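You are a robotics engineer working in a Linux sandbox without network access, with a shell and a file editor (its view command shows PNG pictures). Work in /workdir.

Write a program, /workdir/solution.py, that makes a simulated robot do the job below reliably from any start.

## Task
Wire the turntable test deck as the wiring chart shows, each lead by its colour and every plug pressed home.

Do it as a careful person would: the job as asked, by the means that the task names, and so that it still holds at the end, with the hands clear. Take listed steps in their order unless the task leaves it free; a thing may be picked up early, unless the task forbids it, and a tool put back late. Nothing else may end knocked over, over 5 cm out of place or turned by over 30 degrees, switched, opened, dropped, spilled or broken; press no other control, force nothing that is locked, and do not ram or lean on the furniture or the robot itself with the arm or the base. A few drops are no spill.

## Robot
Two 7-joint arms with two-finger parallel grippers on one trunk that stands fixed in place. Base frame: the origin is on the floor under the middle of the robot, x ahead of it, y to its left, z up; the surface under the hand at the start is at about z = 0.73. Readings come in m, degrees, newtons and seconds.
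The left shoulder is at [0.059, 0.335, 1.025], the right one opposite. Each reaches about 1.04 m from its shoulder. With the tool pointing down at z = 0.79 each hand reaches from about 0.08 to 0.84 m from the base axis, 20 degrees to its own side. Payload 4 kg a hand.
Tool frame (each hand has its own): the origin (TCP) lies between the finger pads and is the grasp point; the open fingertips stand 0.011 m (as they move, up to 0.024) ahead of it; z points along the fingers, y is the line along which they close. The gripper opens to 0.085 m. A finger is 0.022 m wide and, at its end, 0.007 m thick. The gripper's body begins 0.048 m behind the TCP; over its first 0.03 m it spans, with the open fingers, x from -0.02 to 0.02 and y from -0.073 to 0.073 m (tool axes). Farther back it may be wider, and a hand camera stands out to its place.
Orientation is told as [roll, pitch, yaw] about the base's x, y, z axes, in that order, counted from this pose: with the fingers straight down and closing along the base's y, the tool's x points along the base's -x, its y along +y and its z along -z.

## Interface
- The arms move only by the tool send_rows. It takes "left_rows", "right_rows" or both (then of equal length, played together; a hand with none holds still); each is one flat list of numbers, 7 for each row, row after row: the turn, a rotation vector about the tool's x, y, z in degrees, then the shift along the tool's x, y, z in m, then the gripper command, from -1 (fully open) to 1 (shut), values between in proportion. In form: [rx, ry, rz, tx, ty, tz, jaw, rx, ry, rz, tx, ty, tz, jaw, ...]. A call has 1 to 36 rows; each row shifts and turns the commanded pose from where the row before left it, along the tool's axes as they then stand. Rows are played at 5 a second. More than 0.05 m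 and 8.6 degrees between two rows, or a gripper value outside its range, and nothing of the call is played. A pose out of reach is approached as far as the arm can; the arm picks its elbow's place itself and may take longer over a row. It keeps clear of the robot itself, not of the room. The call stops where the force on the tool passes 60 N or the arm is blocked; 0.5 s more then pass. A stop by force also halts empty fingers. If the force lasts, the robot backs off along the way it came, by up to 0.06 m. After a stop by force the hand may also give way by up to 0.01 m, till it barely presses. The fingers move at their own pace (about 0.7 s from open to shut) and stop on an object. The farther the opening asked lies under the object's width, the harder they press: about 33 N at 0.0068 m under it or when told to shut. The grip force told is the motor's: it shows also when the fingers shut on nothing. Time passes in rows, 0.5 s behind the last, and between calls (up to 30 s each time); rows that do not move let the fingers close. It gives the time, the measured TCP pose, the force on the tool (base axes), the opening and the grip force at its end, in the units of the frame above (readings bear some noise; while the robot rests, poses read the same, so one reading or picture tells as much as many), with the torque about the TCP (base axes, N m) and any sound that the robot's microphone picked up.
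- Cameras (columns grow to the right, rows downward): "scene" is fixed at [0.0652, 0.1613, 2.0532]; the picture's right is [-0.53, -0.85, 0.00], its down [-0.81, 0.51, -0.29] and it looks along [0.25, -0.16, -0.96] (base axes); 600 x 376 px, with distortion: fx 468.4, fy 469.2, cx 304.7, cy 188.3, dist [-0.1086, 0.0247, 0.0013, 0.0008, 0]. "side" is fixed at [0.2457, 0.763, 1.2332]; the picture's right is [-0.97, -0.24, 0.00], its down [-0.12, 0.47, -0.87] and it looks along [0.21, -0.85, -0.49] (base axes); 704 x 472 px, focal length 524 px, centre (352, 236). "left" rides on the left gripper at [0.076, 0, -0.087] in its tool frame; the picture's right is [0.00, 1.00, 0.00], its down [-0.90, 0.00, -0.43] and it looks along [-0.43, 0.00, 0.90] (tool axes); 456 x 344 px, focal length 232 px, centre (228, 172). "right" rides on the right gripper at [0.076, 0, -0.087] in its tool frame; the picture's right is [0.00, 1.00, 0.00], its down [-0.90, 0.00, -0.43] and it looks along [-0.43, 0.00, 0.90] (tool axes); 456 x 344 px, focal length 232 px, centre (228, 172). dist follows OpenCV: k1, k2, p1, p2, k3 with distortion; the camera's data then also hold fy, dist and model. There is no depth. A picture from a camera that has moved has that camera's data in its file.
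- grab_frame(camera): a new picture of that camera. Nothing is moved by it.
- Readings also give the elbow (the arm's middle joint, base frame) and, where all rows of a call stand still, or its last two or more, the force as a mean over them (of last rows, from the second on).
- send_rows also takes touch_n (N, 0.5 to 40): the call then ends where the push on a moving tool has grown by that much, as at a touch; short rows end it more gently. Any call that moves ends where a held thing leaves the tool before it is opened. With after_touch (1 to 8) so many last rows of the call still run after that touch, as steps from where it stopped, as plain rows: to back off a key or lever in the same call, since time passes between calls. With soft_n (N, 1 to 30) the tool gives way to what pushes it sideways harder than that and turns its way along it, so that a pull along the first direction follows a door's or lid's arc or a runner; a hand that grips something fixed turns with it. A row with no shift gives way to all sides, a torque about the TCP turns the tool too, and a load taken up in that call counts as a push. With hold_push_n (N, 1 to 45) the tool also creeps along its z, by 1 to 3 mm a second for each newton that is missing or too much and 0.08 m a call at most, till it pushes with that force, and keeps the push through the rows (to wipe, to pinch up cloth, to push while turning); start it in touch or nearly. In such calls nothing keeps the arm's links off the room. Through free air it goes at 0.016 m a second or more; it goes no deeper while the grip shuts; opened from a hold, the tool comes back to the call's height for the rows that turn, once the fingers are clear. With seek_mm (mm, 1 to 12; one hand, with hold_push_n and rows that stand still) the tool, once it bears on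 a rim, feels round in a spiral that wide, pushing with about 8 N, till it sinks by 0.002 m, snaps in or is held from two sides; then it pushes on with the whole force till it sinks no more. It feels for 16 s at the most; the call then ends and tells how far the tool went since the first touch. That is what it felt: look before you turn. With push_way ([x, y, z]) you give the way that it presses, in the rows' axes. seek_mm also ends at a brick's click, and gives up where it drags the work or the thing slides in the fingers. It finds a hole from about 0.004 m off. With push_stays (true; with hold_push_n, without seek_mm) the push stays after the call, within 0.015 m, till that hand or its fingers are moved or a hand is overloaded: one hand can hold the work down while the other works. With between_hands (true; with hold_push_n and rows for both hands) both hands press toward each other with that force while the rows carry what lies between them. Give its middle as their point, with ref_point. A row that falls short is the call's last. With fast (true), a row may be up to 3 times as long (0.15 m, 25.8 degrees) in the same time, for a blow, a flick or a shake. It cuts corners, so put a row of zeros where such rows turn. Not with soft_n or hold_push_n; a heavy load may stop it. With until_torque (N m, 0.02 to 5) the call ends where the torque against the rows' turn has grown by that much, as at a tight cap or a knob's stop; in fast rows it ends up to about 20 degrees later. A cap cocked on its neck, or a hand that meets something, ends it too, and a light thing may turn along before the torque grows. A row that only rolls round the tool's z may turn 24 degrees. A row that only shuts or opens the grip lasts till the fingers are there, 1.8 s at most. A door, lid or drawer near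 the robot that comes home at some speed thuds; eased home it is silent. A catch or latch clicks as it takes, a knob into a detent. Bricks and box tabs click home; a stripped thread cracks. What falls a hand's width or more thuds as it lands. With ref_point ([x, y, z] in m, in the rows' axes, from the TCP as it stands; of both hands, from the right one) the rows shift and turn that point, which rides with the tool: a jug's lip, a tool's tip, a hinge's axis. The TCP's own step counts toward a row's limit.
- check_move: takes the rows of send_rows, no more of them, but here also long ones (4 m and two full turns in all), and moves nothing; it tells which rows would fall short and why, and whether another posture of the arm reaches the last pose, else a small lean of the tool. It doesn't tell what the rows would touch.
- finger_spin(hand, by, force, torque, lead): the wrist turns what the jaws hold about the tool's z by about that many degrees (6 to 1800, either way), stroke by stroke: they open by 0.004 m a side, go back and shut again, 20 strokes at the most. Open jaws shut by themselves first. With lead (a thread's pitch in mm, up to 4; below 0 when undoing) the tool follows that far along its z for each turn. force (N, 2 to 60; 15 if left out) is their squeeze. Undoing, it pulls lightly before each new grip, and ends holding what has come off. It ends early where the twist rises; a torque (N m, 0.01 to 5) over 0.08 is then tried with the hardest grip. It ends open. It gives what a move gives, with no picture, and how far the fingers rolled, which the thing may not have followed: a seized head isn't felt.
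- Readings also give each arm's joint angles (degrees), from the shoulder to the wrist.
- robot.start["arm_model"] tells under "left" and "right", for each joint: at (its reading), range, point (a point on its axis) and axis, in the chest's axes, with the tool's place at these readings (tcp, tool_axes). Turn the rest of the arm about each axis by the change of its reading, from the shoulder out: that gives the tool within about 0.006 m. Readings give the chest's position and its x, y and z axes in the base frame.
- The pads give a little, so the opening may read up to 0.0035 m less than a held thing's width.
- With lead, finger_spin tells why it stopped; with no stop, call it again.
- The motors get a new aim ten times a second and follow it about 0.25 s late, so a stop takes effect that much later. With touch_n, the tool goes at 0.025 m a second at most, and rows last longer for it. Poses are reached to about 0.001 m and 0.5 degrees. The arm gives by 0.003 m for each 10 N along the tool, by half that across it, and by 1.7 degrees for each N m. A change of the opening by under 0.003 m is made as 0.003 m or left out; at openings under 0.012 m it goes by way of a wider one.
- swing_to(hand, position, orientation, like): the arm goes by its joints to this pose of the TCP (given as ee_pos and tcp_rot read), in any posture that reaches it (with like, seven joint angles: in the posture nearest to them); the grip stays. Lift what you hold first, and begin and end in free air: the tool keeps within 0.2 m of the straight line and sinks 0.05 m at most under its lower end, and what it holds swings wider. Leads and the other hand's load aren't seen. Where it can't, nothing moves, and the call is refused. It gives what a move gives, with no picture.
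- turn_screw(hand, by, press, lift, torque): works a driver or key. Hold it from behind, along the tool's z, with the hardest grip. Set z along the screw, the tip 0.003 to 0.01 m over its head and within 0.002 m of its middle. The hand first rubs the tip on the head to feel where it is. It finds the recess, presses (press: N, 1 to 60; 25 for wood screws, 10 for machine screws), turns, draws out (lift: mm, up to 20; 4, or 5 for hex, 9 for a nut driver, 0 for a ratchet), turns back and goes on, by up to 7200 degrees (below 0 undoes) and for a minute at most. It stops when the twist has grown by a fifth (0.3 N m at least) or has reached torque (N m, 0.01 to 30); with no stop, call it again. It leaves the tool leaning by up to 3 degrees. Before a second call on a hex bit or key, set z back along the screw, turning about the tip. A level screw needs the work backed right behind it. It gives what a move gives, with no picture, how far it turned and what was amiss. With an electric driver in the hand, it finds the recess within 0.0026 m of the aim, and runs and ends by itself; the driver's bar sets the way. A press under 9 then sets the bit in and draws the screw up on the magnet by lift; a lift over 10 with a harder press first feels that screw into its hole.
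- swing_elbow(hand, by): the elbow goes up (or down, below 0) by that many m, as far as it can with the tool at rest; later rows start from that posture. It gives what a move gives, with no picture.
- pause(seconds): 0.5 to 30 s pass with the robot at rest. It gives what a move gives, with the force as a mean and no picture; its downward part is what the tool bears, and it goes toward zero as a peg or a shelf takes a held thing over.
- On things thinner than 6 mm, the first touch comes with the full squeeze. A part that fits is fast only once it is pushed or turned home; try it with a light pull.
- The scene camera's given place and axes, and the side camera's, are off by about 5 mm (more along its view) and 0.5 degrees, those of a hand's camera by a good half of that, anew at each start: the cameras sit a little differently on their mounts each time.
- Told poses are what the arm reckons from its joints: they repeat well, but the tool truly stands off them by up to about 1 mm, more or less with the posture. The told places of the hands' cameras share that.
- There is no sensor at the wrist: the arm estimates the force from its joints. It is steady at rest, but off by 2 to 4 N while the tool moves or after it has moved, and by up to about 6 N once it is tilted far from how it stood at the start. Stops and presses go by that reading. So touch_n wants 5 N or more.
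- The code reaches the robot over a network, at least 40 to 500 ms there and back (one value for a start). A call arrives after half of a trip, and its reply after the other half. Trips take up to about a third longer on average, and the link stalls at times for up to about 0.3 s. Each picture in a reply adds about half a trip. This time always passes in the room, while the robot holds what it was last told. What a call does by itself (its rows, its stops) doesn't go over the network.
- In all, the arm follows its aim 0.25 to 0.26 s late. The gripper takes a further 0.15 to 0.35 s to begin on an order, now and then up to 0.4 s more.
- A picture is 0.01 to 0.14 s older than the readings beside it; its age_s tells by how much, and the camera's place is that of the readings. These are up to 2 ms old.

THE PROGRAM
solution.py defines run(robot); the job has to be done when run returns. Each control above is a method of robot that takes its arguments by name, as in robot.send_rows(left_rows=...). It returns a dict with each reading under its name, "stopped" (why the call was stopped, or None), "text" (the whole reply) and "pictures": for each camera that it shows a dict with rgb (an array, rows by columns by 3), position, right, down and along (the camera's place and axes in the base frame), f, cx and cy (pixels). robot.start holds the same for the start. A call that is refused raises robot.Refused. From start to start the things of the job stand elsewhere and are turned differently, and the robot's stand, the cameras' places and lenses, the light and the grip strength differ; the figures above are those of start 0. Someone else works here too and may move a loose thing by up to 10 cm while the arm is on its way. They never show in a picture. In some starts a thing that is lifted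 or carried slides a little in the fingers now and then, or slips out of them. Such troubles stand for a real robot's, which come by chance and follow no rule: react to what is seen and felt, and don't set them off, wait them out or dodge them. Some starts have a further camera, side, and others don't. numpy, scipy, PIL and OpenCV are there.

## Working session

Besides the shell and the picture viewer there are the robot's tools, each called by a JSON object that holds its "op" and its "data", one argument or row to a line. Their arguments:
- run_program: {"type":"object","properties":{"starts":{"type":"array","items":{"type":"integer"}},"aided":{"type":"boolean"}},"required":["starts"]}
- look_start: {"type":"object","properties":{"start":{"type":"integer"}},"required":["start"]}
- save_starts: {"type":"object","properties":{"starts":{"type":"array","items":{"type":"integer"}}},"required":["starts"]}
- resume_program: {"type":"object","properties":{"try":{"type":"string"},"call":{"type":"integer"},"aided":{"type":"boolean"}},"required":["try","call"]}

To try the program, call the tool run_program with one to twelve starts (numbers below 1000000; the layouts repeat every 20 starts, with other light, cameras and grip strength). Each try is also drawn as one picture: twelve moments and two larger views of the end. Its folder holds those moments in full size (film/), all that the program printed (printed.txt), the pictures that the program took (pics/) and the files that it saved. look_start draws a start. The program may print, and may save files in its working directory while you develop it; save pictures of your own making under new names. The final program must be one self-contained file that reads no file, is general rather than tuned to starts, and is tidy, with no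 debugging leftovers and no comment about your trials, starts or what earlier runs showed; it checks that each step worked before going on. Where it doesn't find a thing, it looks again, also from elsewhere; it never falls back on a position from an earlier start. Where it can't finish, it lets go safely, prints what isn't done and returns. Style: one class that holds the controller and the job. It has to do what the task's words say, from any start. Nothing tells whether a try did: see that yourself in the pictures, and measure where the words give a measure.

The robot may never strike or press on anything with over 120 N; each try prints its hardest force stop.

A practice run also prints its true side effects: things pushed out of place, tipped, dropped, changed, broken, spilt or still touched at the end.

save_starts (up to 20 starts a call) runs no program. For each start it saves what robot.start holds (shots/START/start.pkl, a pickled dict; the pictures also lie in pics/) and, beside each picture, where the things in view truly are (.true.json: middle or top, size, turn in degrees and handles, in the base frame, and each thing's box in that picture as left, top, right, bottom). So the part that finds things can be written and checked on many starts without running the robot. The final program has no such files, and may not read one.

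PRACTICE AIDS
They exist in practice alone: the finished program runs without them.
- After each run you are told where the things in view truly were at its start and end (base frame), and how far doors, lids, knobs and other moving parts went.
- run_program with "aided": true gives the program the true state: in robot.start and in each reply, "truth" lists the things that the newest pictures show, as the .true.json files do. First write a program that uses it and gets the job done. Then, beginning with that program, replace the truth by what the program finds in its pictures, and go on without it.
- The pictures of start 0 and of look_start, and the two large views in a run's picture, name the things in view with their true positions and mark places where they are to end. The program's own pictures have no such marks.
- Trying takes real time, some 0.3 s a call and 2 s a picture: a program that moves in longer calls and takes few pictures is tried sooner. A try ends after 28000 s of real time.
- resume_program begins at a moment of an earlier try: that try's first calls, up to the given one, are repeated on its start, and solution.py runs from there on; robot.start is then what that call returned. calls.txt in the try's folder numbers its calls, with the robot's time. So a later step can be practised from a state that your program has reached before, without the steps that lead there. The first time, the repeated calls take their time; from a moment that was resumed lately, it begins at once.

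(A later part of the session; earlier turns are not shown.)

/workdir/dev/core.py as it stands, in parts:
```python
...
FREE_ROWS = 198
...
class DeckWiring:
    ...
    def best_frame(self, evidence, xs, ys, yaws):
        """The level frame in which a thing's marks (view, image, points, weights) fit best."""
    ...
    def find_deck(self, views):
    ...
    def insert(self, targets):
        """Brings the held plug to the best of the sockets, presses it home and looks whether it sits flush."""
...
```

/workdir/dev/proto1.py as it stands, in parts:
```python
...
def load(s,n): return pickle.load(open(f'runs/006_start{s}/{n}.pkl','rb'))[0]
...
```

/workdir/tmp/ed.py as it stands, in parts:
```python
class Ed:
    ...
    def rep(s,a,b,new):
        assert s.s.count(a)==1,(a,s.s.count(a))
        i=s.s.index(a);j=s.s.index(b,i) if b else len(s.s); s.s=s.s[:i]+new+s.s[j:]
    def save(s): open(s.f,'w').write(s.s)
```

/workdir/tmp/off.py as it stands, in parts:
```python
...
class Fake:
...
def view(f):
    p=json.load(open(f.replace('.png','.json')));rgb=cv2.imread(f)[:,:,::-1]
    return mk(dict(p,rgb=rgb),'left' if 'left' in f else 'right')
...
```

```bash
cd /workdir && sed -n 1130,1473p dev/core.py; cat dev/aid.py; cat tmp/off.py; cat tmp/ed.py; cat tmp/l2.sh
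```

```text
            ways = [self.holding(plug, grip.hold) for plug in plugs]
            if not self.rehearse(grip.hand, grip.joints, grip.pose, ways, grip.room, THICK):
                continue
            onward = all(self.plan_route(self.grips(spot + [0, 0, 0, 0, turn], SLANTS[:3]), targets, 40) for turn in (-12, 12))
            if (onward or fallback[0] is None) and self.in_reach(grip.hand, grip.approach + ways):
                self.note("laying", np.round(spot, 3), onward, len(useless))
                if onward:
                    return grip, ways
                fallback = grip, ways
            if not onward:
                useless.append(spot)
            if len(useless) > 25:
                break
        return fallback

    # ---- handling

    def grip_roll(self, hand):
        """The roll of the plug in the shut fingers: 0 if held by its faces, 45 if by its edges, else None."""
        gap = self.reading[f"{hand}_finger_gap"]
        return 0 if -0.002 < gap - THICK < 0.0025 else 45 if 0.0037 < gap - THICK < 0.0055 else None

    def check_grip(self, hand):
        if self.grip_roll(hand) is None:
            raise Trouble(f"the fingers are {self.reading[f'{hand}_finger_gap'] * 1000:.1f} mm apart, so they hold no plug")

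    def held(self):
        """The grip as it is now, for planning onwards from here."""
        hand, hold = self.load.hand, self.load.hold
        pose = self.pose[hand]
        plug = np.array([*(pose[:3] + self.turn(pose) @ hold.middle), 90 - hold.slant - pose[3], pose[4]])
        return SimpleNamespace(hand=hand, flip=0, plug=plug, hold=hold, pose=pose, room=self.height_map(),
                               approach=[], joints=self.joints(hand), cost=0.0)

    def close_on(self, hand, plug, colour):
        """Shuts the fingers on a plug and notes how it sits in them."""
        if self.set_jaw(hand, 0) > THICK + 0.0025:
            self.set_jaw(hand, 0.021)
            self.set_jaw(hand, 0)
        self.check_grip(hand)
        place, axes = self.measured(hand)
        middle, along = axes.T @ (plug[:3] - place), axes.T @ self.pointing(plug)
        hold = SimpleNamespace(slant=np.degrees(np.arctan2(along[0], along[2])), middle=middle * [1, 0, 1])
        self.load = SimpleNamespace(hand=hand, hold=hold, colour=colour, trail=[self.pose[hand]])

    def pick(self, grip, colour):
        """Takes a lying plug after a last look at it."""
        hand = grip.hand
        self.tried[grip.key] += 1
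        ways = self.overhead(self.pose[hand], self.hovering(grip.pose))
        if not self.in_reach(hand, ways + [grip.pose]):
            raise Trouble("the plug is out of reach")
        self.jaw[hand] = 1 - 2 * grip.gap / WIDE
        self.go(hand, *ways)
        views = [self.look(hand)]
        seen, quality = self.fit_plug(views, colour, grip.seen, (0.0001, 0.3))
        change = seen - grip.seen
        self.note("hover", np.round(change * [1e3, 1e3, 1e3, 1, 1], 1), round(quality, 2), self.error(colour, seen))
        self.keep("hover", colour, views)
        if quality < 0.45 or np.linalg.norm(change[:3]) > 0.008 or abs(change[4]) > 15:
            raise Trouble("the plug no longer lies where it was seen")
        plug = grip.plug + change
        pose = self.grip_pose(plug, grip.hold)
        self.go(hand, self.raised(pose, 0.02), stride=0.02)
        self.move(hand, pose, stride=0.005, touch_n=8)
        if np.linalg.norm(self.measured(hand)[0] - pose[:3]) > 0.0035:
            raise Trouble("the fingers did not get down to the plug")
        self.lying[colour] = []
        self.close_on(hand, plug, colour)

    def carry(self, ways, lifting=0):
        """Moves the held plug and checks the grip; the legs that lift the lead stop where its cord catches."""
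        hand = self.load.hand
        for leg, way in enumerate(ways):
            self.go(hand, way, stride=0.02, swing=6, **({"touch_n": 16} if leg < lifting else {}))
            self.check_grip(hand)
            self.load.trail.append(way)

    def lay_down(self, ways=None):
        """Lays what is held on a free part of the bench, or else back where it was taken."""
        hand = self.load.hand
        ways = ways or self.plan_laying([self.held()], self.load.colour)[1]
        if ways is None:
            self.note("retrace")
            ways = self.load.trail[::-1]
        self.go(hand, *ways[:-1], self.raised(ways[-1], 0.015), stride=0.02, swing=6)
        self.move(hand, ways[-1], stride=0.005, touch_n=7)
        self.let_go(hand)

    def bear_down(self, force, rows=8, **options):
        """Pushes the held plug straight down with a force and tells whether it clicked."""
        hand = self.load.hand
        down = [-float(part) for part in self.aim[hand][1][2]]
        self.send(hand, [[0] * 6 + [1]] * rows, push_way=down, hold_push_n=force, **options)
        self.resume(hand, self.pose[hand][4])
        self.note("press", force, options, self.reading.get("heard"), np.round(self.held().plug, 4), self.reading[f"{hand}_wrist_force"], round(self.finger_level(hand) - SOCKET_TOP, 4), str(self.reading["stopped"])[30:50])
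        self.check_grip(hand)
        return self.heard("snap")

    def push_down(self):
        return self.bear_down(32) or self.bear_down(45)

    def press_home(self, name):
        """Feels for the hole, presses the held plug in and tells whether it clicked home."""
        hand = self.load.hand
        over = self.pose[hand]
        for spiral in (5, 9):
            clicked = self.bear_down(32, rows=3, seek_mm=spiral)
            miss = self.held().plug[:3] - self.upright(name, 0)[:3]
            self.note("miss", name, np.round(miss * 1000, 1))
            in_hole = clicked or (miss[2] < PIN - 0.0025 and np.hypot(*miss[:2]) < 0.009)
            if in_hole and not self.reading["stopped"]:
                self.move(hand, self.raised(over, self.pose[hand][2] - over[2]), stride=0.002)
                clicked = False
            if in_hole and not clicked:
                clicked = self.push_down()
            if self.finger_level(hand) < SOCKET_TOP + 0.001 and (clicked or np.hypot(*miss[:2]) < 0.005):
                self.take_higher(name)
                clicked = self.bear_down(32) or clicked or self.bear_down(45)
                over = self.holding(self.upright(name, over[4], PIN + 0.006), self.load.hold)
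            if clicked:
                return True
            self.come_off(over)
        return False

    def finger_level(self, hand):
        return self.hand_points(self.pose[hand], THICK)[0][:, 2].min()

    def come_off(self, over):
        """Lifts the held plug off a socket and sets it over the hole again."""
        hand, popped = self.load.hand, self.popped
        self.move(hand, self.raised(self.pose[hand], over[2] - self.pose[hand][2] + 0.012), stride=0.005)
        self.popped = popped
        self.resume(hand, over[4])
        self.go(hand, over, stride=0.005)

    def take_higher(self, name):
        """Takes a plug that stands in a socket higher up, where it has slid so far that the fingers bear on the socket."""
        load = self.load
        hand, yaw = load.hand, self.pose[load.hand][4]
        self.note("higher", name)
        self.set_jaw(hand, 0.021)
        self.go(hand, self.holding(self.upright(name, yaw, 0.005), self.nominal_hold(load.hold.slant)), stride=0.004)
        self.close_on(hand, self.upright(name, yaw), load.colour)
        self.load.trail = load.trail

    def insert(self, targets):
        """Brings the held plug to the best of the sockets, presses it home and looks whether it sits flush."""
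        hand = self.load.hand
        route = self.plan_route([self.held()], targets, 150, ask=True)
        if route is None:
            raise Trouble("the socket is out of reach")
        name = route.target.name
        self.note("insert", hand, name, route.target.way, route.yaw, round(self.load.hold.slant, 1), getattr(route.target, "aside", ""))
        if route.target.way is not None:
            self.tried["landing", name, route.target.way] += 1
        self.carry(route.ways, 0 if route.target.way is None else 2)
        self.go(hand, route.ways[-1], slack=0.004)
        self.moment("over", hand, self.load.colour, self.load.hold)
        self.tried["press", name, route.yaw] += 1
        if not self.press_home(name):
            raise Trouble(f"the plug did not go home in {name}")
        pose = self.holding(self.upright(name, route.yaw, 0.002), self.nominal_hold(self.load.hold.slant))
        self.seated[name] = SimpleNamespace(hand=hand, colour=self.load.colour, pose=pose, joints=self.joints(hand),
                                            roll=self.grip_roll(hand) or 0, flush=True)
        self.leave(name)

    def leave(self, name):
        """Lets go of a seated plug and looks, while backing away, whether it sits flush."""
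        seat = self.seated[name]
        hand = seat.hand
        self.load = None
        self.set_jaw(hand, 0.022)
        views = []
        for way in self.retreat(np.r_[self.pose[hand][:3], seat.pose[3:]]):
            self.move(hand, way, stride=0.015)
            views.append(self.look(hand))
        self.keep("seat", name, views)
        seat.flush = self.proudness(views, name) < (0.0009 if self.cord_at_foot(views, name) else 0.004)

    def take_seated(self, name):
        """Takes a seated plug as it was held when it went in."""
        seat = self.seated[name]
        hand, ways = seat.hand, self.retreat(seat.pose)[::-1]
        if not self.is_at(hand, ways[0]):
            self.take_turn(hand)
            self.lift(hand)
            if not self.swing(hand, ways[0] + [0, 0, 0.04, 15, 0], seat.joints):
                raise Trouble(f"the plug in {name} is out of reach")
        self.jaw[hand] = 1 - 2 * 0.026 / WIDE
        self.go(hand, *ways, stride=0.02)
        self.go(hand, seat.pose, stride=0.005, touch_n=10)
        self.close_on(hand, self.upright(name, seat.pose[4], 0.001), seat.colour)

    def unplug(self, name):
        """Draws a seated plug out."""
        self.take_seated(name)
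        seat, popped = self.seated.pop(name), self.popped
        self.go(seat.hand, self.raised(seat.pose, 0.03), stride=0.003)
        self.popped = popped
        self.check_grip(seat.hand)

    def press_again(self, name):
        """Pushes on a seated plug and tells whether it had been loose."""
        self.take_seated(name)
        clicked = self.push_down()
        self.leave(name)
        return clicked

    def let_go(self, hand):
        """Opens the fingers a little and backs away."""
        self.load = None
        self.set_jaw(hand, np.clip(self.reading[f"{hand}_finger_gap"] + 0.006, 0.022, WIDE))
        back = self.withdrawn(self.pose[hand])
        self.move(hand, back, self.hovering(back), stride=0.015)

    def laden(self):
        """Whether the fingers still hold the plug that they took, or at least its cord."""
        return self.load is not None and 0.001 < self.reading[f"{self.load.hand}_finger_gap"] < THICK + 0.0055

    def stand_back(self):
        """Puts down what is held and takes both hands off the bench."""
        if self.laden():
            try:
                self.lay_down()
            except Trouble as trouble:
                self.note("TROUBLE laying", trouble)
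        if self.laden():
            hand = self.load.hand
            self.move(hand, self.raised(self.pose[hand], TABLE - self.finger_level(hand)), stride=0.005, touch_n=8)
        self.load = None
        for hand in SIDES:
            if self.finger_level(hand) < TABLE + 0.08:
                self.let_go(hand)
            self.park(hand)

    # ---- the job

    def advance(self, colour):
        """Does one thing towards wiring a lead: seats a plug, lays one better, or lands the trailing one anew."""
        plugs = self.locate(colour)
        taken = [name for name in self.wiring[colour] if name in self.seated]
        if not plugs and not taken:
            self.tried["search", colour] += 1
            raise Trouble("no plug was found")
        targets = self.targets_for(colour, plugs[0][:3]) if plugs else []
        route = self.plan_route([grip for plug in plugs for grip in self.grips(plug, SLANTS)], targets, 600, ask=True)
        if route:
            self.note("plan", colour, route.target.name, route.target.way, route.grip.hand, route.grip.hold.slant, route.grip.gap, route.yaw, round(route.cost, 2))
            self.pick(route.grip, colour)
            self.insert(targets)
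            return
        grips = [grip for plug in plugs for flip in (0, 180) for grip in self.grips(plug, (90, 105, 75, 60), flip)]
        grip, ways = self.plan_laying(grips, colour) if grips else (None, None)
        if grip and not (taken and self.tried["laying", colour] >= 3):
            self.note("relay", colour, grip.hand, grip.hold.slant, grip.flip)
            self.tried["laying", colour] += 1
            self.pick(grip, colour)
            self.lay_down(ways)
        elif taken:
            self.note("unplug", colour, taken)
            self.tried["laying", colour] = 0
            self.replug(taken[0], colour)
        else:
            raise Trouble("no plug can be taken")

    def replug(self, name, colour):
        """Draws a plug out and seats it by another way: a first plug with a new landing, a second from the side."""
        self.tried["replug", name] += 1
        self.unplug(name)
        self.lying[colour] = []
        if len(self.open_sockets(colour)) == 2:
            self.insert(self.workable_landings(colour, self.socket(name)))
        else:
            side = 0.03 * (-1) ** self.tried["replug", name]
            self.insert([self.target(name, self.deck, aside, cost) for aside, cost in ((side, 0), (-side, 2), (0, 4))])

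    def pinching(self, colour):
        """A lead's seated plugs that pinch a cord and are worth seating anew."""
        return [name for name in self.wiring[colour]
                if name in self.seated and not self.seated[name].flush and self.tried["replug", name] < 5]

    def mend_pop(self):
        """After a plug was heard to come out, finds the empty socket, or else presses on the plugs till one clicks."""
        self.popped = False
        if self.persist(self.check_deck):
            return
        for name in list(self.seated)[::-1]:
            try:
                if self.press_again(name):
                    break
            except (Trouble, self.robot.Refused) as trouble:
                print(f"The plug in {name} could not be pressed again: {trouble}.")
                self.let_go(self.seated[name].hand)
        self.stand_back()

    def persist(self, step):
        """Does a step that looks for something, from elsewhere if it fails."""
        for attempt in range(4):
            try:
                return step(attempt)
            except (Trouble, self.robot.Refused) as trouble:
                self.note("TROUBLE", trouble)
                print(f"Looking again: {trouble}.")
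        raise Trouble("looking again did not help")

    def wire(self, colour):
        """Works at one lead till both of its plugs sit flush, or too many steps have been spent on it."""
        for _ in range(8):
            if not (self.open_sockets(colour) or self.pinching(colour)) or self.tried["search", colour] >= 3:
                return
            try:
                if not self.pinching(colour):
                    self.advance(colour)
                while self.pinching(colour):
                    self.replug(self.pinching(colour)[0], colour)
            except (Trouble, self.robot.Refused) as trouble:
                self.note("TROUBLE", colour, trouble)
                print(f"The {colour} lead needs another go: {trouble}.")
            self.stand_back()
            if self.popped:
                self.mend_pop()

    def unfinished(self):
        return [f"the {colour} plug is not home in {name}" for colour, names in self.wiring.items() for name in names
                if name not in self.seated or not self.seated[name].flush]

    def work(self):
        faults = []
        try:
            self.persist(self.study_deck)
            self.persist(self.study_chart)
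            self.map_bench()
            for _ in range(3):
                for colour in sorted(COLOURS, key=lambda colour: -sum(SOCKETS[name][0] for name in self.wiring[colour])):
                    self.wire(colour)
                self.persist(self.check_deck)
                if not any(self.open_sockets(colour) for colour in COLOURS):
                    break
        except (Trouble, self.robot.Refused) as trouble:
            faults.append(f"the work was broken off, as {trouble}")
        self.stand_back()
        faults += self.unfinished()
        print("Not done: " + "; ".join(faults) + "." if faults else "The deck is wired as the chart shows.")

import pickle, time
np.set_printoptions(suppress=True,linewidth=250)
class Dev(DeckWiring):
    n=0
    t0=time.time()
    last_truth=None
    def note(self,*a):
        with open('log.txt','a') as f: print(f"[{self.reading['clock']:.0f} {time.time()-self.t0:.0f}]",*a,file=f)
    def __init__(self,robot):
        grab=robot.grab_frame
        def wrapped(**k):
            r=grab(**k); self.last_truth=r.get('truth'); return r
        self.grab=wrapped
        class R:
            def __getattr__(s,n): return wrapped if n=='grab_frame' else getattr(robot,n)
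        super().__init__(R())
    def true_at(self,colour,at):
        T=[t for t in (self.last_truth or []) if t['name']==colour+' plug']
        return min(T,key=lambda t:np.linalg.norm(np.array(t['centre'])-at),default=None)
    def error(self,colour,plug):
        t=self.true_at(colour,plug[:3])
        if t is None: return ''
        return f"err {np.round((plug[:3]+.005*self.pointing(plug)-t['centre'])*1e3,1)} yaw {(plug[4]-t['yaw']+45)%90-45:.0f} tilt {t['tilt']}"
    def error_seat(self,name):
        T=[t for t in (self.last_truth or []) if 'plug' in t['name']]
        t=min(T,key=lambda t:np.linalg.norm(np.array(t['centre'])-self.upright(name,0)[:3]),default=None)
        return '' if t is None else f"true z {round(t['centre'][2]*1000)-767} tilt {t['tilt']}"
    def keep(self,tag,colour,views,**more):
        self.n+=1
        V=[dict(vars(v),rgb=v.rgb.astype('u1'),tints=None) for v in views]
        if V: pickle.dump((V[0],V,dict(mount=self.mount,deck=self.deck,chart=self.chart,seated=dict(self.seated),wiring=self.wiring,colour=colour,bench=self.bench_colour,tool=self.measured(views[0].hand),**more),self.last_truth),open(f'v{self.n:03d}_{tag}.pkl','wb'))
    def moment(self,tag,hand=None,colour=None,hold=None):
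        if tag=='over':
            v=self.look(hand);self.keep(tag,colour,[v],hold=hold)
            self.note('inhand',self.error(colour,self.held().plug))
    def survey(self,*a):
        V=super().survey(*a); self.keep('survey',None,V); return V
def run(robot):
    Dev(robot).work()
import sys,json,glob,pickle,numpy as np,cv2
sys.path.insert(0,'/workdir/dev')
from types import SimpleNamespace
class Fake:
    class Refused(Exception): pass
    def __init__(s,n=0): s.start=pickle.load(open(f'shots/{n}/start.pkl','rb'))
def view(f):
    p=json.load(open(f.replace('.png','.json')));rgb=cv2.imread(f)[:,:,::-1]
    return mk(dict(p,rgb=rgb),'left' if 'left' in f else 'right')
def mk(p,hand):
    u,_,v=np.linalg.svd(np.array([p['right'],p['down'],p['along']]).T)
    return SimpleNamespace(hand=hand,rgb=np.asarray(p['rgb'],np.float32),axes=u@v,place=np.array(p['position']),f=p['f'],tints=None,gap=0.085,centre=np.array([p['cx'],p['cy']])-.5)
def loadv(w,f):
    _,V,st,T=pickle.load(open(f,'rb'))
    w.mount,w.deck,w.chart=st['mount'],st['deck'],st['chart'];w.seated=dict(st['seated']);w.bench_colour=dict(st['bench']);w.map_bench()
    return [SimpleNamespace(**dict(v,rgb=v['rgb'].astype('f4'))) for v in V],st,T
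class Ed:
    def __init__(s,f='dev/core.py'): s.f=f; s.s=open(f).read()
    def sub(s,a,b):
        assert s.s.count(a)==1,(a,s.s.count(a)); s.s=s.s.replace(a,b)
    def rep(s,a,b,new):
        assert s.s.count(a)==1,(a,s.s.count(a))
        i=s.s.index(a);j=s.s.index(b,i) if b else len(s.s); s.s=s.s[:i]+new+s.s[j:]
    def save(s): open(s.f,'w').write(s.s)
#!/bin/bash
R="plan|insert|press|miss|inhand|hover|inspect|higher|TROUBLE|relay|unplug|short|retrace|pinch|proud|laying|heard (pop|thud)|INJECT|cord|seen"
tmp/lg.sh $1 "$R" 170 | sed "s/{'seek_mm': /s/; s/{}//; s/it sank and bears.*/S/; s/^\[\([0-9]*\) [0-9]*\]/\1/"
```

```bash
cd /workdir && ls shots | tr '\n' ' '; ls runs/026_start351/pics | head -20; cat > tmp/m.py <<'E'
import cv2,numpy as np,glob
ims=[]
for n in [351,357]+list(range(1000,1018)):
    f=sorted(glob.glob(f'shots/{n}/pics/*left.png'))[0]
    ims.append(cv2.resize(cv2.imread(f),(304,229)))
cv2.imwrite('tmp/s.png',np.vstack([np.hstack(ims[i:i+5]) for i in range(0,20,5)]))
E
python tmp/m.py
```

```text
0 1 10 1000 1001 1002 1003 1004 1005 1006 1007 1008 1009 1010 1011 1012 1013 1014 1015 1016 1017 11 12 13 14 15 16 17 18 19 2 3 351 357 4 5 6 7 8 9 000_left.json
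000_left.png
000_right.json
000_right.png
000_scene.json
000_scene.png
000_side.json
000_side.png
002_left.json
002_left.png
010_right.json
010_right.png
015_left.json
015_left.png
020_right.json
020_right.png
025_left.json
025_left.png
030_right.json
030_right.png
```

View /workdir/tmp/s.png

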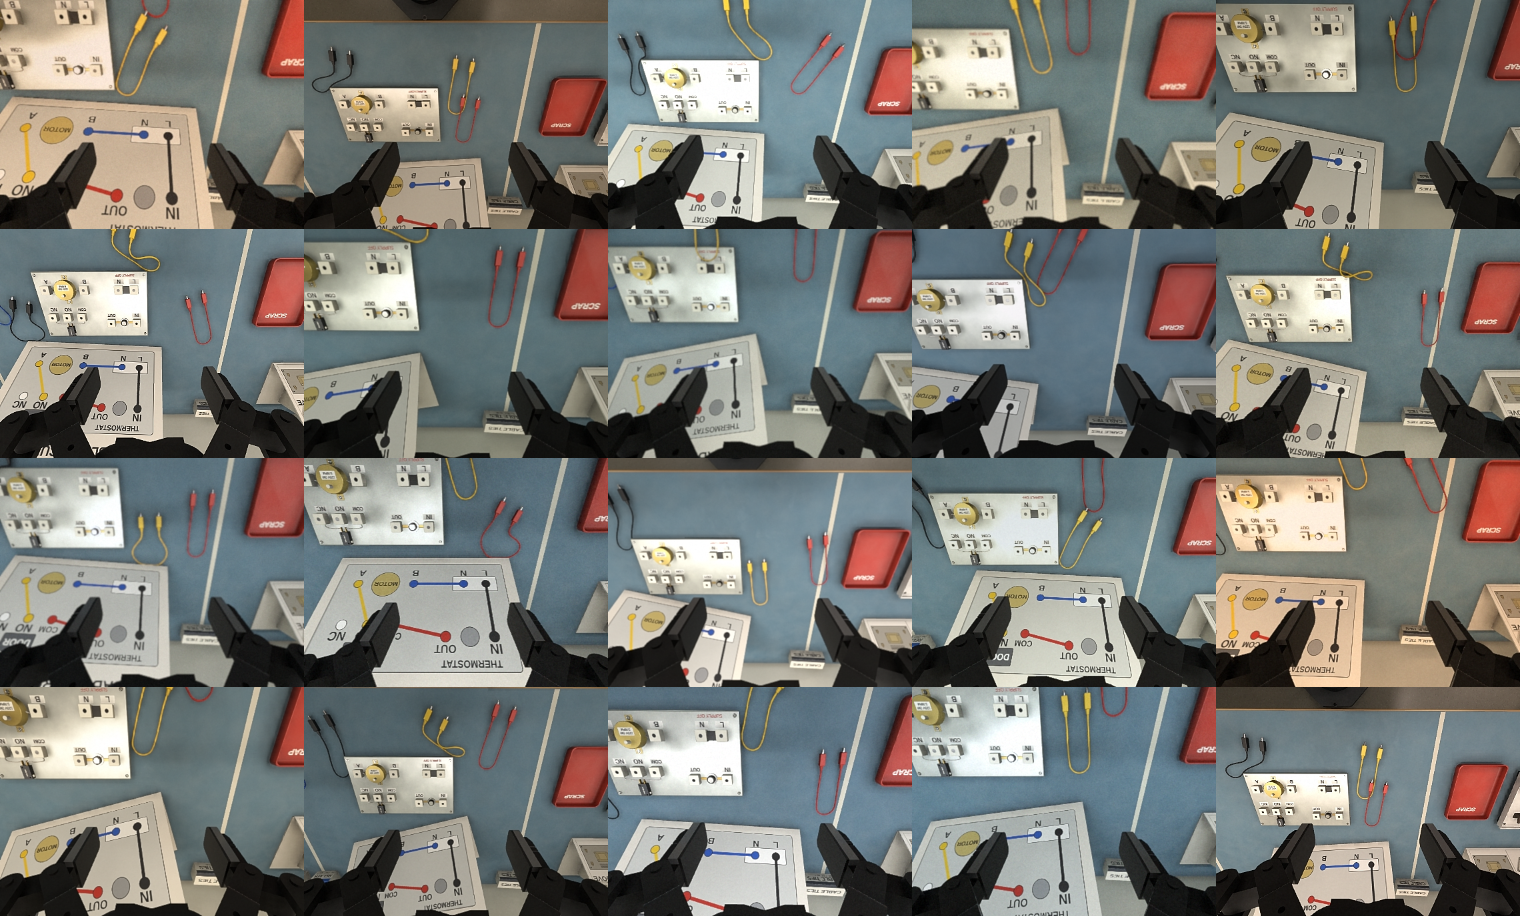

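```bash
cd /workdir && ls runs | tr '\n' ' ' | cut -c1-1500; echo; ls shots/351 shots/351/pics; python - <<'E'
import json
t=json.load(open('shots/351/pics/000_left.true.json'))
print(type(t)); print([ (x['name'],x.get('centre'),x.get('yaw')) for x in (t if isinstance(t,list) else t['things'])][:12])
E
```

```text
002_start5 003_start0 004_start0 005_start0 006_start0 006_start1 006_start10 006_start11 006_start2 006_start3 006_start4 006_start5 006_start6 006_start7 006_start8 006_start9 007_start0 008_start0 009_start0 009_start1 010_start0 010_start1 010_start2 010_start3 010_start4 010_start5 011_start2 012_start2 013_start2 014_start2 015_start1 016_start2 017_start3 018_start10 018_start15 018_start6 018_start7 018_start8 018_start9 019_start107 019_start128 019_start131 019_start152 019_start173 019_start194 019_start216 019_start237 019_start258 019_start279 020_start300 020_start302 020_start303 020_start305 020_start308 020_start309 020_start310 020_start312 020_start313 020_start316 021_start321 021_start324 021_start326 021_start327 021_start331 021_start334 021_start335 021_start337 021_start338 021_start339 022_start334 023_start334 024_start334 025_start331 026_start340 026_start341 026_start342 026_start344 026_start346 026_start347 026_start351 026_start354 026_start355 026_start357 026_start358 026_start359 028_start334 

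shots/351:
pics
start.pkl

shots/351/pics:
000_left.json
000_left.png
000_left.true.json
000_right.json
000_right.png
000_right.true.json
000_scene.json
000_scene.png
000_scene.true.json
000_side.json
000_side.png
000_side.true.json
<class 'dict'>
[('black lead', [0.434, -0.233, 0.733], None), ('black plug', [0.338, -0.238, 0.736], -59.0), ('black plug', [0.361, -0.276, 0.736], -59.0), ('red lead', [0.344, 0.171, 0.733], None), ('red plug', [0.258, 0.196, 0.736], -102.0), ('red plug', [0.249, 0.153, 0.736], -102.0), ('yellow lead', [0.498, 0.128, 0.733], None), ('yellow plug', [0.43, 0.189, 0.736], -122.0), ('yellow plug', [0.406, 0.152, 0.736], -122.0), ('blue lead', [0.336, -0.322, 0.733], None), ('blue plug', [0.251, -0.282, 0.736], -102.0), ('blue plug', [0.242, -0.325, 0.736], -102.0)]
```

```bash
cd /workdir && python - <<'E'
import sys; sys.path.insert(0,'tmp')
from ed import Ed
e=Ed()
e.rep('''            logs = np.log(cv2.GaussianBlur(view.rgb, (0, 0), 1) + 6)
            blueness''','''        return self.best_frame(evidence, np.arange(0.33''','''            light = np.log(cv2.GaussianBlur(view.rgb.min(2), (0, 0), 1) + 6)
            bench, deck = np.percentile(light[:FREE_ROWS], (45, 95))
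            pale = np.clip((light - bench) / max(deck - bench, 0.3) * 4 - 1.4, -1, 1)
            pale[FREE_ROWS:] = 0
            evidence.append((view, pale.astype(np.float32), points, np.array(weights)))
''')
e.save()
E
cat > tmp/fd.py <<'E'
import sys; sys.path.insert(0,'tmp')
from off import *
import core,os,re
class W(core.DeckWiring):
    def note(s,*a): pass
w=W(Fake(0))
out=[]
for d in sorted(glob.glob('runs/02[016]_start*')+glob.glob('runs/019_start*')):
    L=sorted(glob.glob(d+'/pics/*_left.png'));R=sorted(glob.glob(d+'/pics/*_right.png'))
    if len(L)<2 or len(R)<2: continue
    V=[view(L[1]),view(R[1])]
    fr,sc=w.find_deck(V)
    m=re.search(r'calibrated \d+ \S+ \[(.*?)\]',open(d+'/log.txt').read())
    t=np.array(m.group(1).split(),float) if m else np.zeros(3)
    print(d[-7:],np.round((fr-t)*[1e3,1e3,57.3]).astype(int),round(float(sc),2),end=' | ')
print()
for n in [351,357]+list(range(1000,1018)):
    V=[view(f'shots/{n}/pics/000_{h}.png') for h in ('left','right')]
    fr,sc=w.find_deck(V)
    T=json.load(open(f'shots/{n}/pics/000_scene.true.json'))['things']
    t=[x for x in T if 'deck' in x['name']]
    c=t[0].get('centre',t[0].get('top')) if t else [0,0]
    print(n,np.round((fr[:2]-c[:2])*1e3).astype(int),round(float(sc),2),end=' | ')
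E
python tmp/fd.py
```

```text
tart107 [1 3 0] 1.66 | tart128 [-2  0  0] 1.68 | tart131 [1 2 0] 1.63 | tart152 [1 4 0] 1.55 | tart173 [-2  0  0] 1.61 | tart194 [ 2 -2  0] 1.45 | tart216 [1 0 0] 1.67 | tart237 [0 0 0] 1.11 | tart258 [0 3 0] 1.65 | tart279 [4 4 0] 1.57 | tart300 [-2  0  0] 1.47 | tart302 [4 1 0] 1.6 | tart303 [ 1 -1  0] 1.63 | tart305 [-2  0  0] 1.62 | tart308 [ 1 -3  0] 1.59 | tart309 [1 3 0] 1.59 | tart310 [ 1 -1  0] 1.06 | tart312 [ 2 -2  0] 1.57 | tart313 [1 2 0] 1.73 | tart316 [1 0 0] 1.71 | tart321 [ 2 -1  0] 1.41 | tart324 [ 2 -1  0] 1.31 | tart326 [-1 -2  0] 1.38 | tart327 [ 1 -3  0] 1.66 | tart331 [-2  2  0] 1.51 | tart334 [-1  3  0] 1.51 | tart335 [-1 -3  0] 1.37 | tart337 [ 0 -3  0] 1.03 | tart338 [ 1 -3  0] 1.62 | tart339 [ 3 -5  0] 1.66 | tart340 [-1  3  0] 1.49 | tart341 [2 0 0] 1.31 | tart342 [ 0 -2  0] 1.65 | tart344 [-4 -1  0] 1.34 | tart346 [ 1 -2  0] 1.44 | tart347 [ 1 -3  0] 1.74 | tart351 [450 -58   0] 1.56 | tart354 [-1  1  0] 1.44 | tart355 [-4  2  0] 1.48 | tart357 [552 -10   0] 1.01 | tart358 [0 3 0] 1.67 | tart359 [-2  1  0] 1.68 | 
351 [447 -58] 1.16 | 357 [549  -7] 1.12 | 1000 [495 -10] 1.58 | 1001 [498 -64] 1.36 | 1002 [450  38] 1.19 | 1003 [447 -10] 1.57 | 1004 [501  92] 1.08 | 1005 [450  38] 1.35 | 1006 [501  41] 1.43 | 1007 [447 -13] 1.48 | 1008 [450  -7] 1.22 | 1009 [453 -10] 1.43 | 1010 [546 -58] 1.52 | 1011 [447 -61] 1.49 | 1012 [453  38] 1.51 | 1013 [450 -13] 0.97 | 1014 [498  41] 1.54 | 1015 [498 -10] 1.45 | 1016 [453 -10] 1.33 | 1017 [546  -7] 1.44 | 
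```

```bash
cd /workdir && diff dev/core_020.py dev/core_026.py | grep -n "" | sed -n 1,400p | cut -c1-170 | grep -v "^[0-9]*:>" | sed -n 1,200p | cut -d: -f2- | awk '/def (press_home|push_down|bear_down|come_off|take_higher)/{f=1} f' | head -80; awk '/def push_down/,/def insert\(/' dev/core_020.py; cat tmp/probe.py; cat tmp/ov.py
```

```text
<     def push_down(self, name):
<         """Pushes the held plug straight into the socket under it and tells whether it clicked."""
---
1204,1210c1222,1230
<         depth = self.held().plug[2] - self.upright(name, 0)[2]
<         self.move(hand, self.raised(self.pose[hand], -depth - 0.024), stride=0.004, touch_n=40)
<         clicked = self.heard("snap")
<         self.note("push", name, clicked, self.reading[f"{hand}_wrist_force"], round((self.measured(hand)[0][2] - self.pose[hand][2]) * 1000, 1))
<         if not self.reading["stopped"]:
<             self.move(hand, self.raised(self.pose[hand], self.measured(hand)[0][2] - self.pose[hand][2]), stride=0.005)
<         return clicked
---
1214c1234
<         hand, slant = self.load.hand, np.radians(self.load.hold.slant)
---
1217,1220c1237
<             felt_in_vain = self.send(hand, [[0] * 6 + [1]] * 3, push_way=[float(np.sin(slant)), 0.0, float(np.cos(slant))],
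<                                      hold_push_n=32, seek_mm=spiral)
<             self.resume(hand, over[4])
<             clicked = self.heard("snap")
---
1222,1223c1239
<             self.note("press", name, self.reading.get("heard"), np.round(miss * 1000, 1), round(self.pose[hand][3] + self.load.hold.slant, 1), round(self.finger_lev
<             self.check_grip(hand)
---
1225,1226c1241,1242
<             if felt_in_vain:
<                 self.come_off(over)
---
1229,1230c1245
<                 clicked = self.push_down(name)
<                 self.check_grip(hand)
---
1233c1248
<                 clicked = self.push_down(name) or clicked
---
1320c1335
<         clicked = self.push_down(name)
---
1327c1342
<         self.set_jaw(hand, 0.022)
---
1330a1346,1349
1333c1352
<         if self.load and self.grip_roll(self.load.hand) is not None:
---
1338,1339c1357,1359
<                 hand = self.load.hand
<                 self.move(hand, self.raised(self.pose[hand], TABLE - self.finger_level(hand)), stride=0.005, touch_n=8)
---
1352a1373
1418c1439
<             if not self.open_sockets(colour) and not self.pinching(colour):
---
    def push_down(self, name):
        """Pushes the held plug straight into the socket under it and tells whether it clicked."""
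        hand = self.load.hand
        depth = self.held().plug[2] - self.upright(name, 0)[2]
        self.move(hand, self.raised(self.pose[hand], -depth - 0.024), stride=0.004, touch_n=40)
        clicked = self.heard("snap")
        self.note("push", name, clicked, self.reading[f"{hand}_wrist_force"], round((self.measured(hand)[0][2] - self.pose[hand][2]) * 1000, 1))
        if not self.reading["stopped"]:
            self.move(hand, self.raised(self.pose[hand], self.measured(hand)[0][2] - self.pose[hand][2]), stride=0.005)
        return clicked

    def press_home(self, name):
        """Feels for the hole, presses the held plug in and tells whether it clicked home."""
        hand, slant = self.load.hand, np.radians(self.load.hold.slant)
        over = self.pose[hand]
        for spiral in (5, 9):
            felt_in_vain = self.send(hand, [[0] * 6 + [1]] * 3, push_way=[float(np.sin(slant)), 0.0, float(np.cos(slant))],
                                     hold_push_n=32, seek_mm=spiral)
            self.resume(hand, over[4])
            clicked = self.heard("snap")
            miss = self.held().plug[:3] - self.upright(name, 0)[:3]
            self.note("press", name, self.reading.get("heard"), np.round(miss * 1000, 1), round(self.pose[hand][3] + self.load.hold.slant, 1), round(self.finger_level(hand) - SOCKET_TOP, 4), str(self.reading["stopped"])[30:70])
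            self.check_grip(hand)
            in_hole = clicked or (miss[2] < PIN - 0.0025 and np.hypot(*miss[:2]) < 0.009)
            if felt_in_vain:
                self.come_off(over)
                clicked = False
            if in_hole and not clicked:
                clicked = self.push_down(name)
                self.check_grip(hand)
            if self.finger_level(hand) < SOCKET_TOP + 0.001 and (clicked or np.hypot(*miss[:2]) < 0.005):
                self.take_higher(name)
                clicked = self.push_down(name) or clicked
                over = self.holding(self.upright(name, over[4], PIN + 0.006), self.load.hold)
            if clicked:
                return True
            self.come_off(over)
        return False

    def finger_level(self, hand):
        return self.hand_points(self.pose[hand], THICK)[0][:, 2].min()

    def come_off(self, over):
        """Lifts the held plug off a socket and sets it over the hole again."""
        hand, popped = self.load.hand, self.popped
        self.move(hand, self.raised(self.pose[hand], over[2] - self.pose[hand][2] + 0.012), stride=0.005)
        self.popped = popped
        self.resume(hand, over[4])
        self.go(hand, over, stride=0.005)

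    def take_higher(self, name):
        """Takes a plug that stands in a socket higher up, where it has slid so far that the fingers bear on the socket."""
        load = self.load
        hand, yaw = load.hand, self.pose[load.hand][4]
        self.note("higher", name)
        self.set_jaw(hand, 0.021)
        self.go(hand, self.holding(self.upright(name, yaw, 0.005), self.nominal_hold(load.hold.slant)), stride=0.004)
        self.close_on(hand, self.upright(name, yaw), load.colour)
        self.load.trail = load.trail

    def insert(self, targets):
import numpy as np, cv2
from scipy.spatial.transform import Rotation
def show(robot,tag,s):
    r=robot.grab_frame(camera=HAND)
    p=np.array(s[HAND+'_ee_pos'])
    cv2.imwrite(f'probe_{tag}.png',np.asarray(r['pictures'][HAND]['rgb'])[...,::-1])
    T=[t for t in r['truth'] if 'plug' in t['name']]
    t=min(T,key=lambda t:np.linalg.norm(np.array(t['centre'])-p))
    print(tag,t['centre'],'tilt',t['tilt'],'tcp',p,s[HAND+'_tcp_rot'],s[HAND+'_wrist_force'],s[HAND+'_torque'],s[HAND+'_finger_gap'],s[HAND+'_finger_force'],s.get('heard'),str(s.get('stopped'))[:60])
def axes(s):
    return Rotation.from_euler("xyz", s[HAND+"_tcp_rot"], degrees=True).as_matrix()@np.diag([-1.,1,-1])
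def send(robot,rows,**k):
    return robot.send_rows(**{HAND+'_rows':[float(v) for r in rows for v in r]},**k)
def begin(robot):
    global HAND
    HAND=min(('left','right'),key=lambda h:robot.start[h+'_ee_pos'][2])
    show(robot,'start',robot.start)
    return robot.start
"""over-socket pictures of the presses that did not click at the first go"""
import sys,re; sys.path.insert(0,'tmp')
from off import *
import core
w=core.DeckWiring(Fake())
ims=[]
for d in sys.argv[2:]:
    L=[re.sub(r' +',' ',l.strip()) for l in open(d+'/log.txt')]
    fs=sorted(glob.glob(d+'/*_over.pkl')); k=-1
    for i,l in enumerate(L):
        if '] insert ' in l: name=l.split()[4]; way=l.split()[5]
        if '] inhand' in l:
            k+=1; seq=[]
            for m in L[i+1:]:
                if re.search(r'\] (insert|found)',m): break
                seq.append(m)
            bad=any('did not go home' in m for m in seq); pin=[m for m in seq if '] pinch' in m and 'true z 2' in m]
            n=sum('] press' in m for m in seq)
            if bad or pin or n>=int(sys.argv[1]):
                V,st,T=loadv(w,fs[k]); v=V[0]
                u,r=w.project(v,w.socket(name)+[0,0,0.01])
                M=np.array([[1.6,0,130-1.6*u],[0,1.6,130-1.6*r]],float)
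                im=np.ascontiguousarray(cv2.warpAffine(v.rgb,M,(260,260),flags=cv2.INTER_CUBIC).clip(0,255).astype('u1')[::-1,::-1])
                cv2.putText(im,f"{d[-3:]} {name} {way} {'FAIL' if bad else 'pinch' if pin else n}",(3,250),0,0.55,(0,255,0),2)
                ims.append(im)
while len(ims)%5: ims.append(0*ims[0])
cv2.imwrite('tmp/s.png',np.vstack([np.hstack(ims[i:i+5]) for i in range(0,len(ims),5)])[...,::-1])
```

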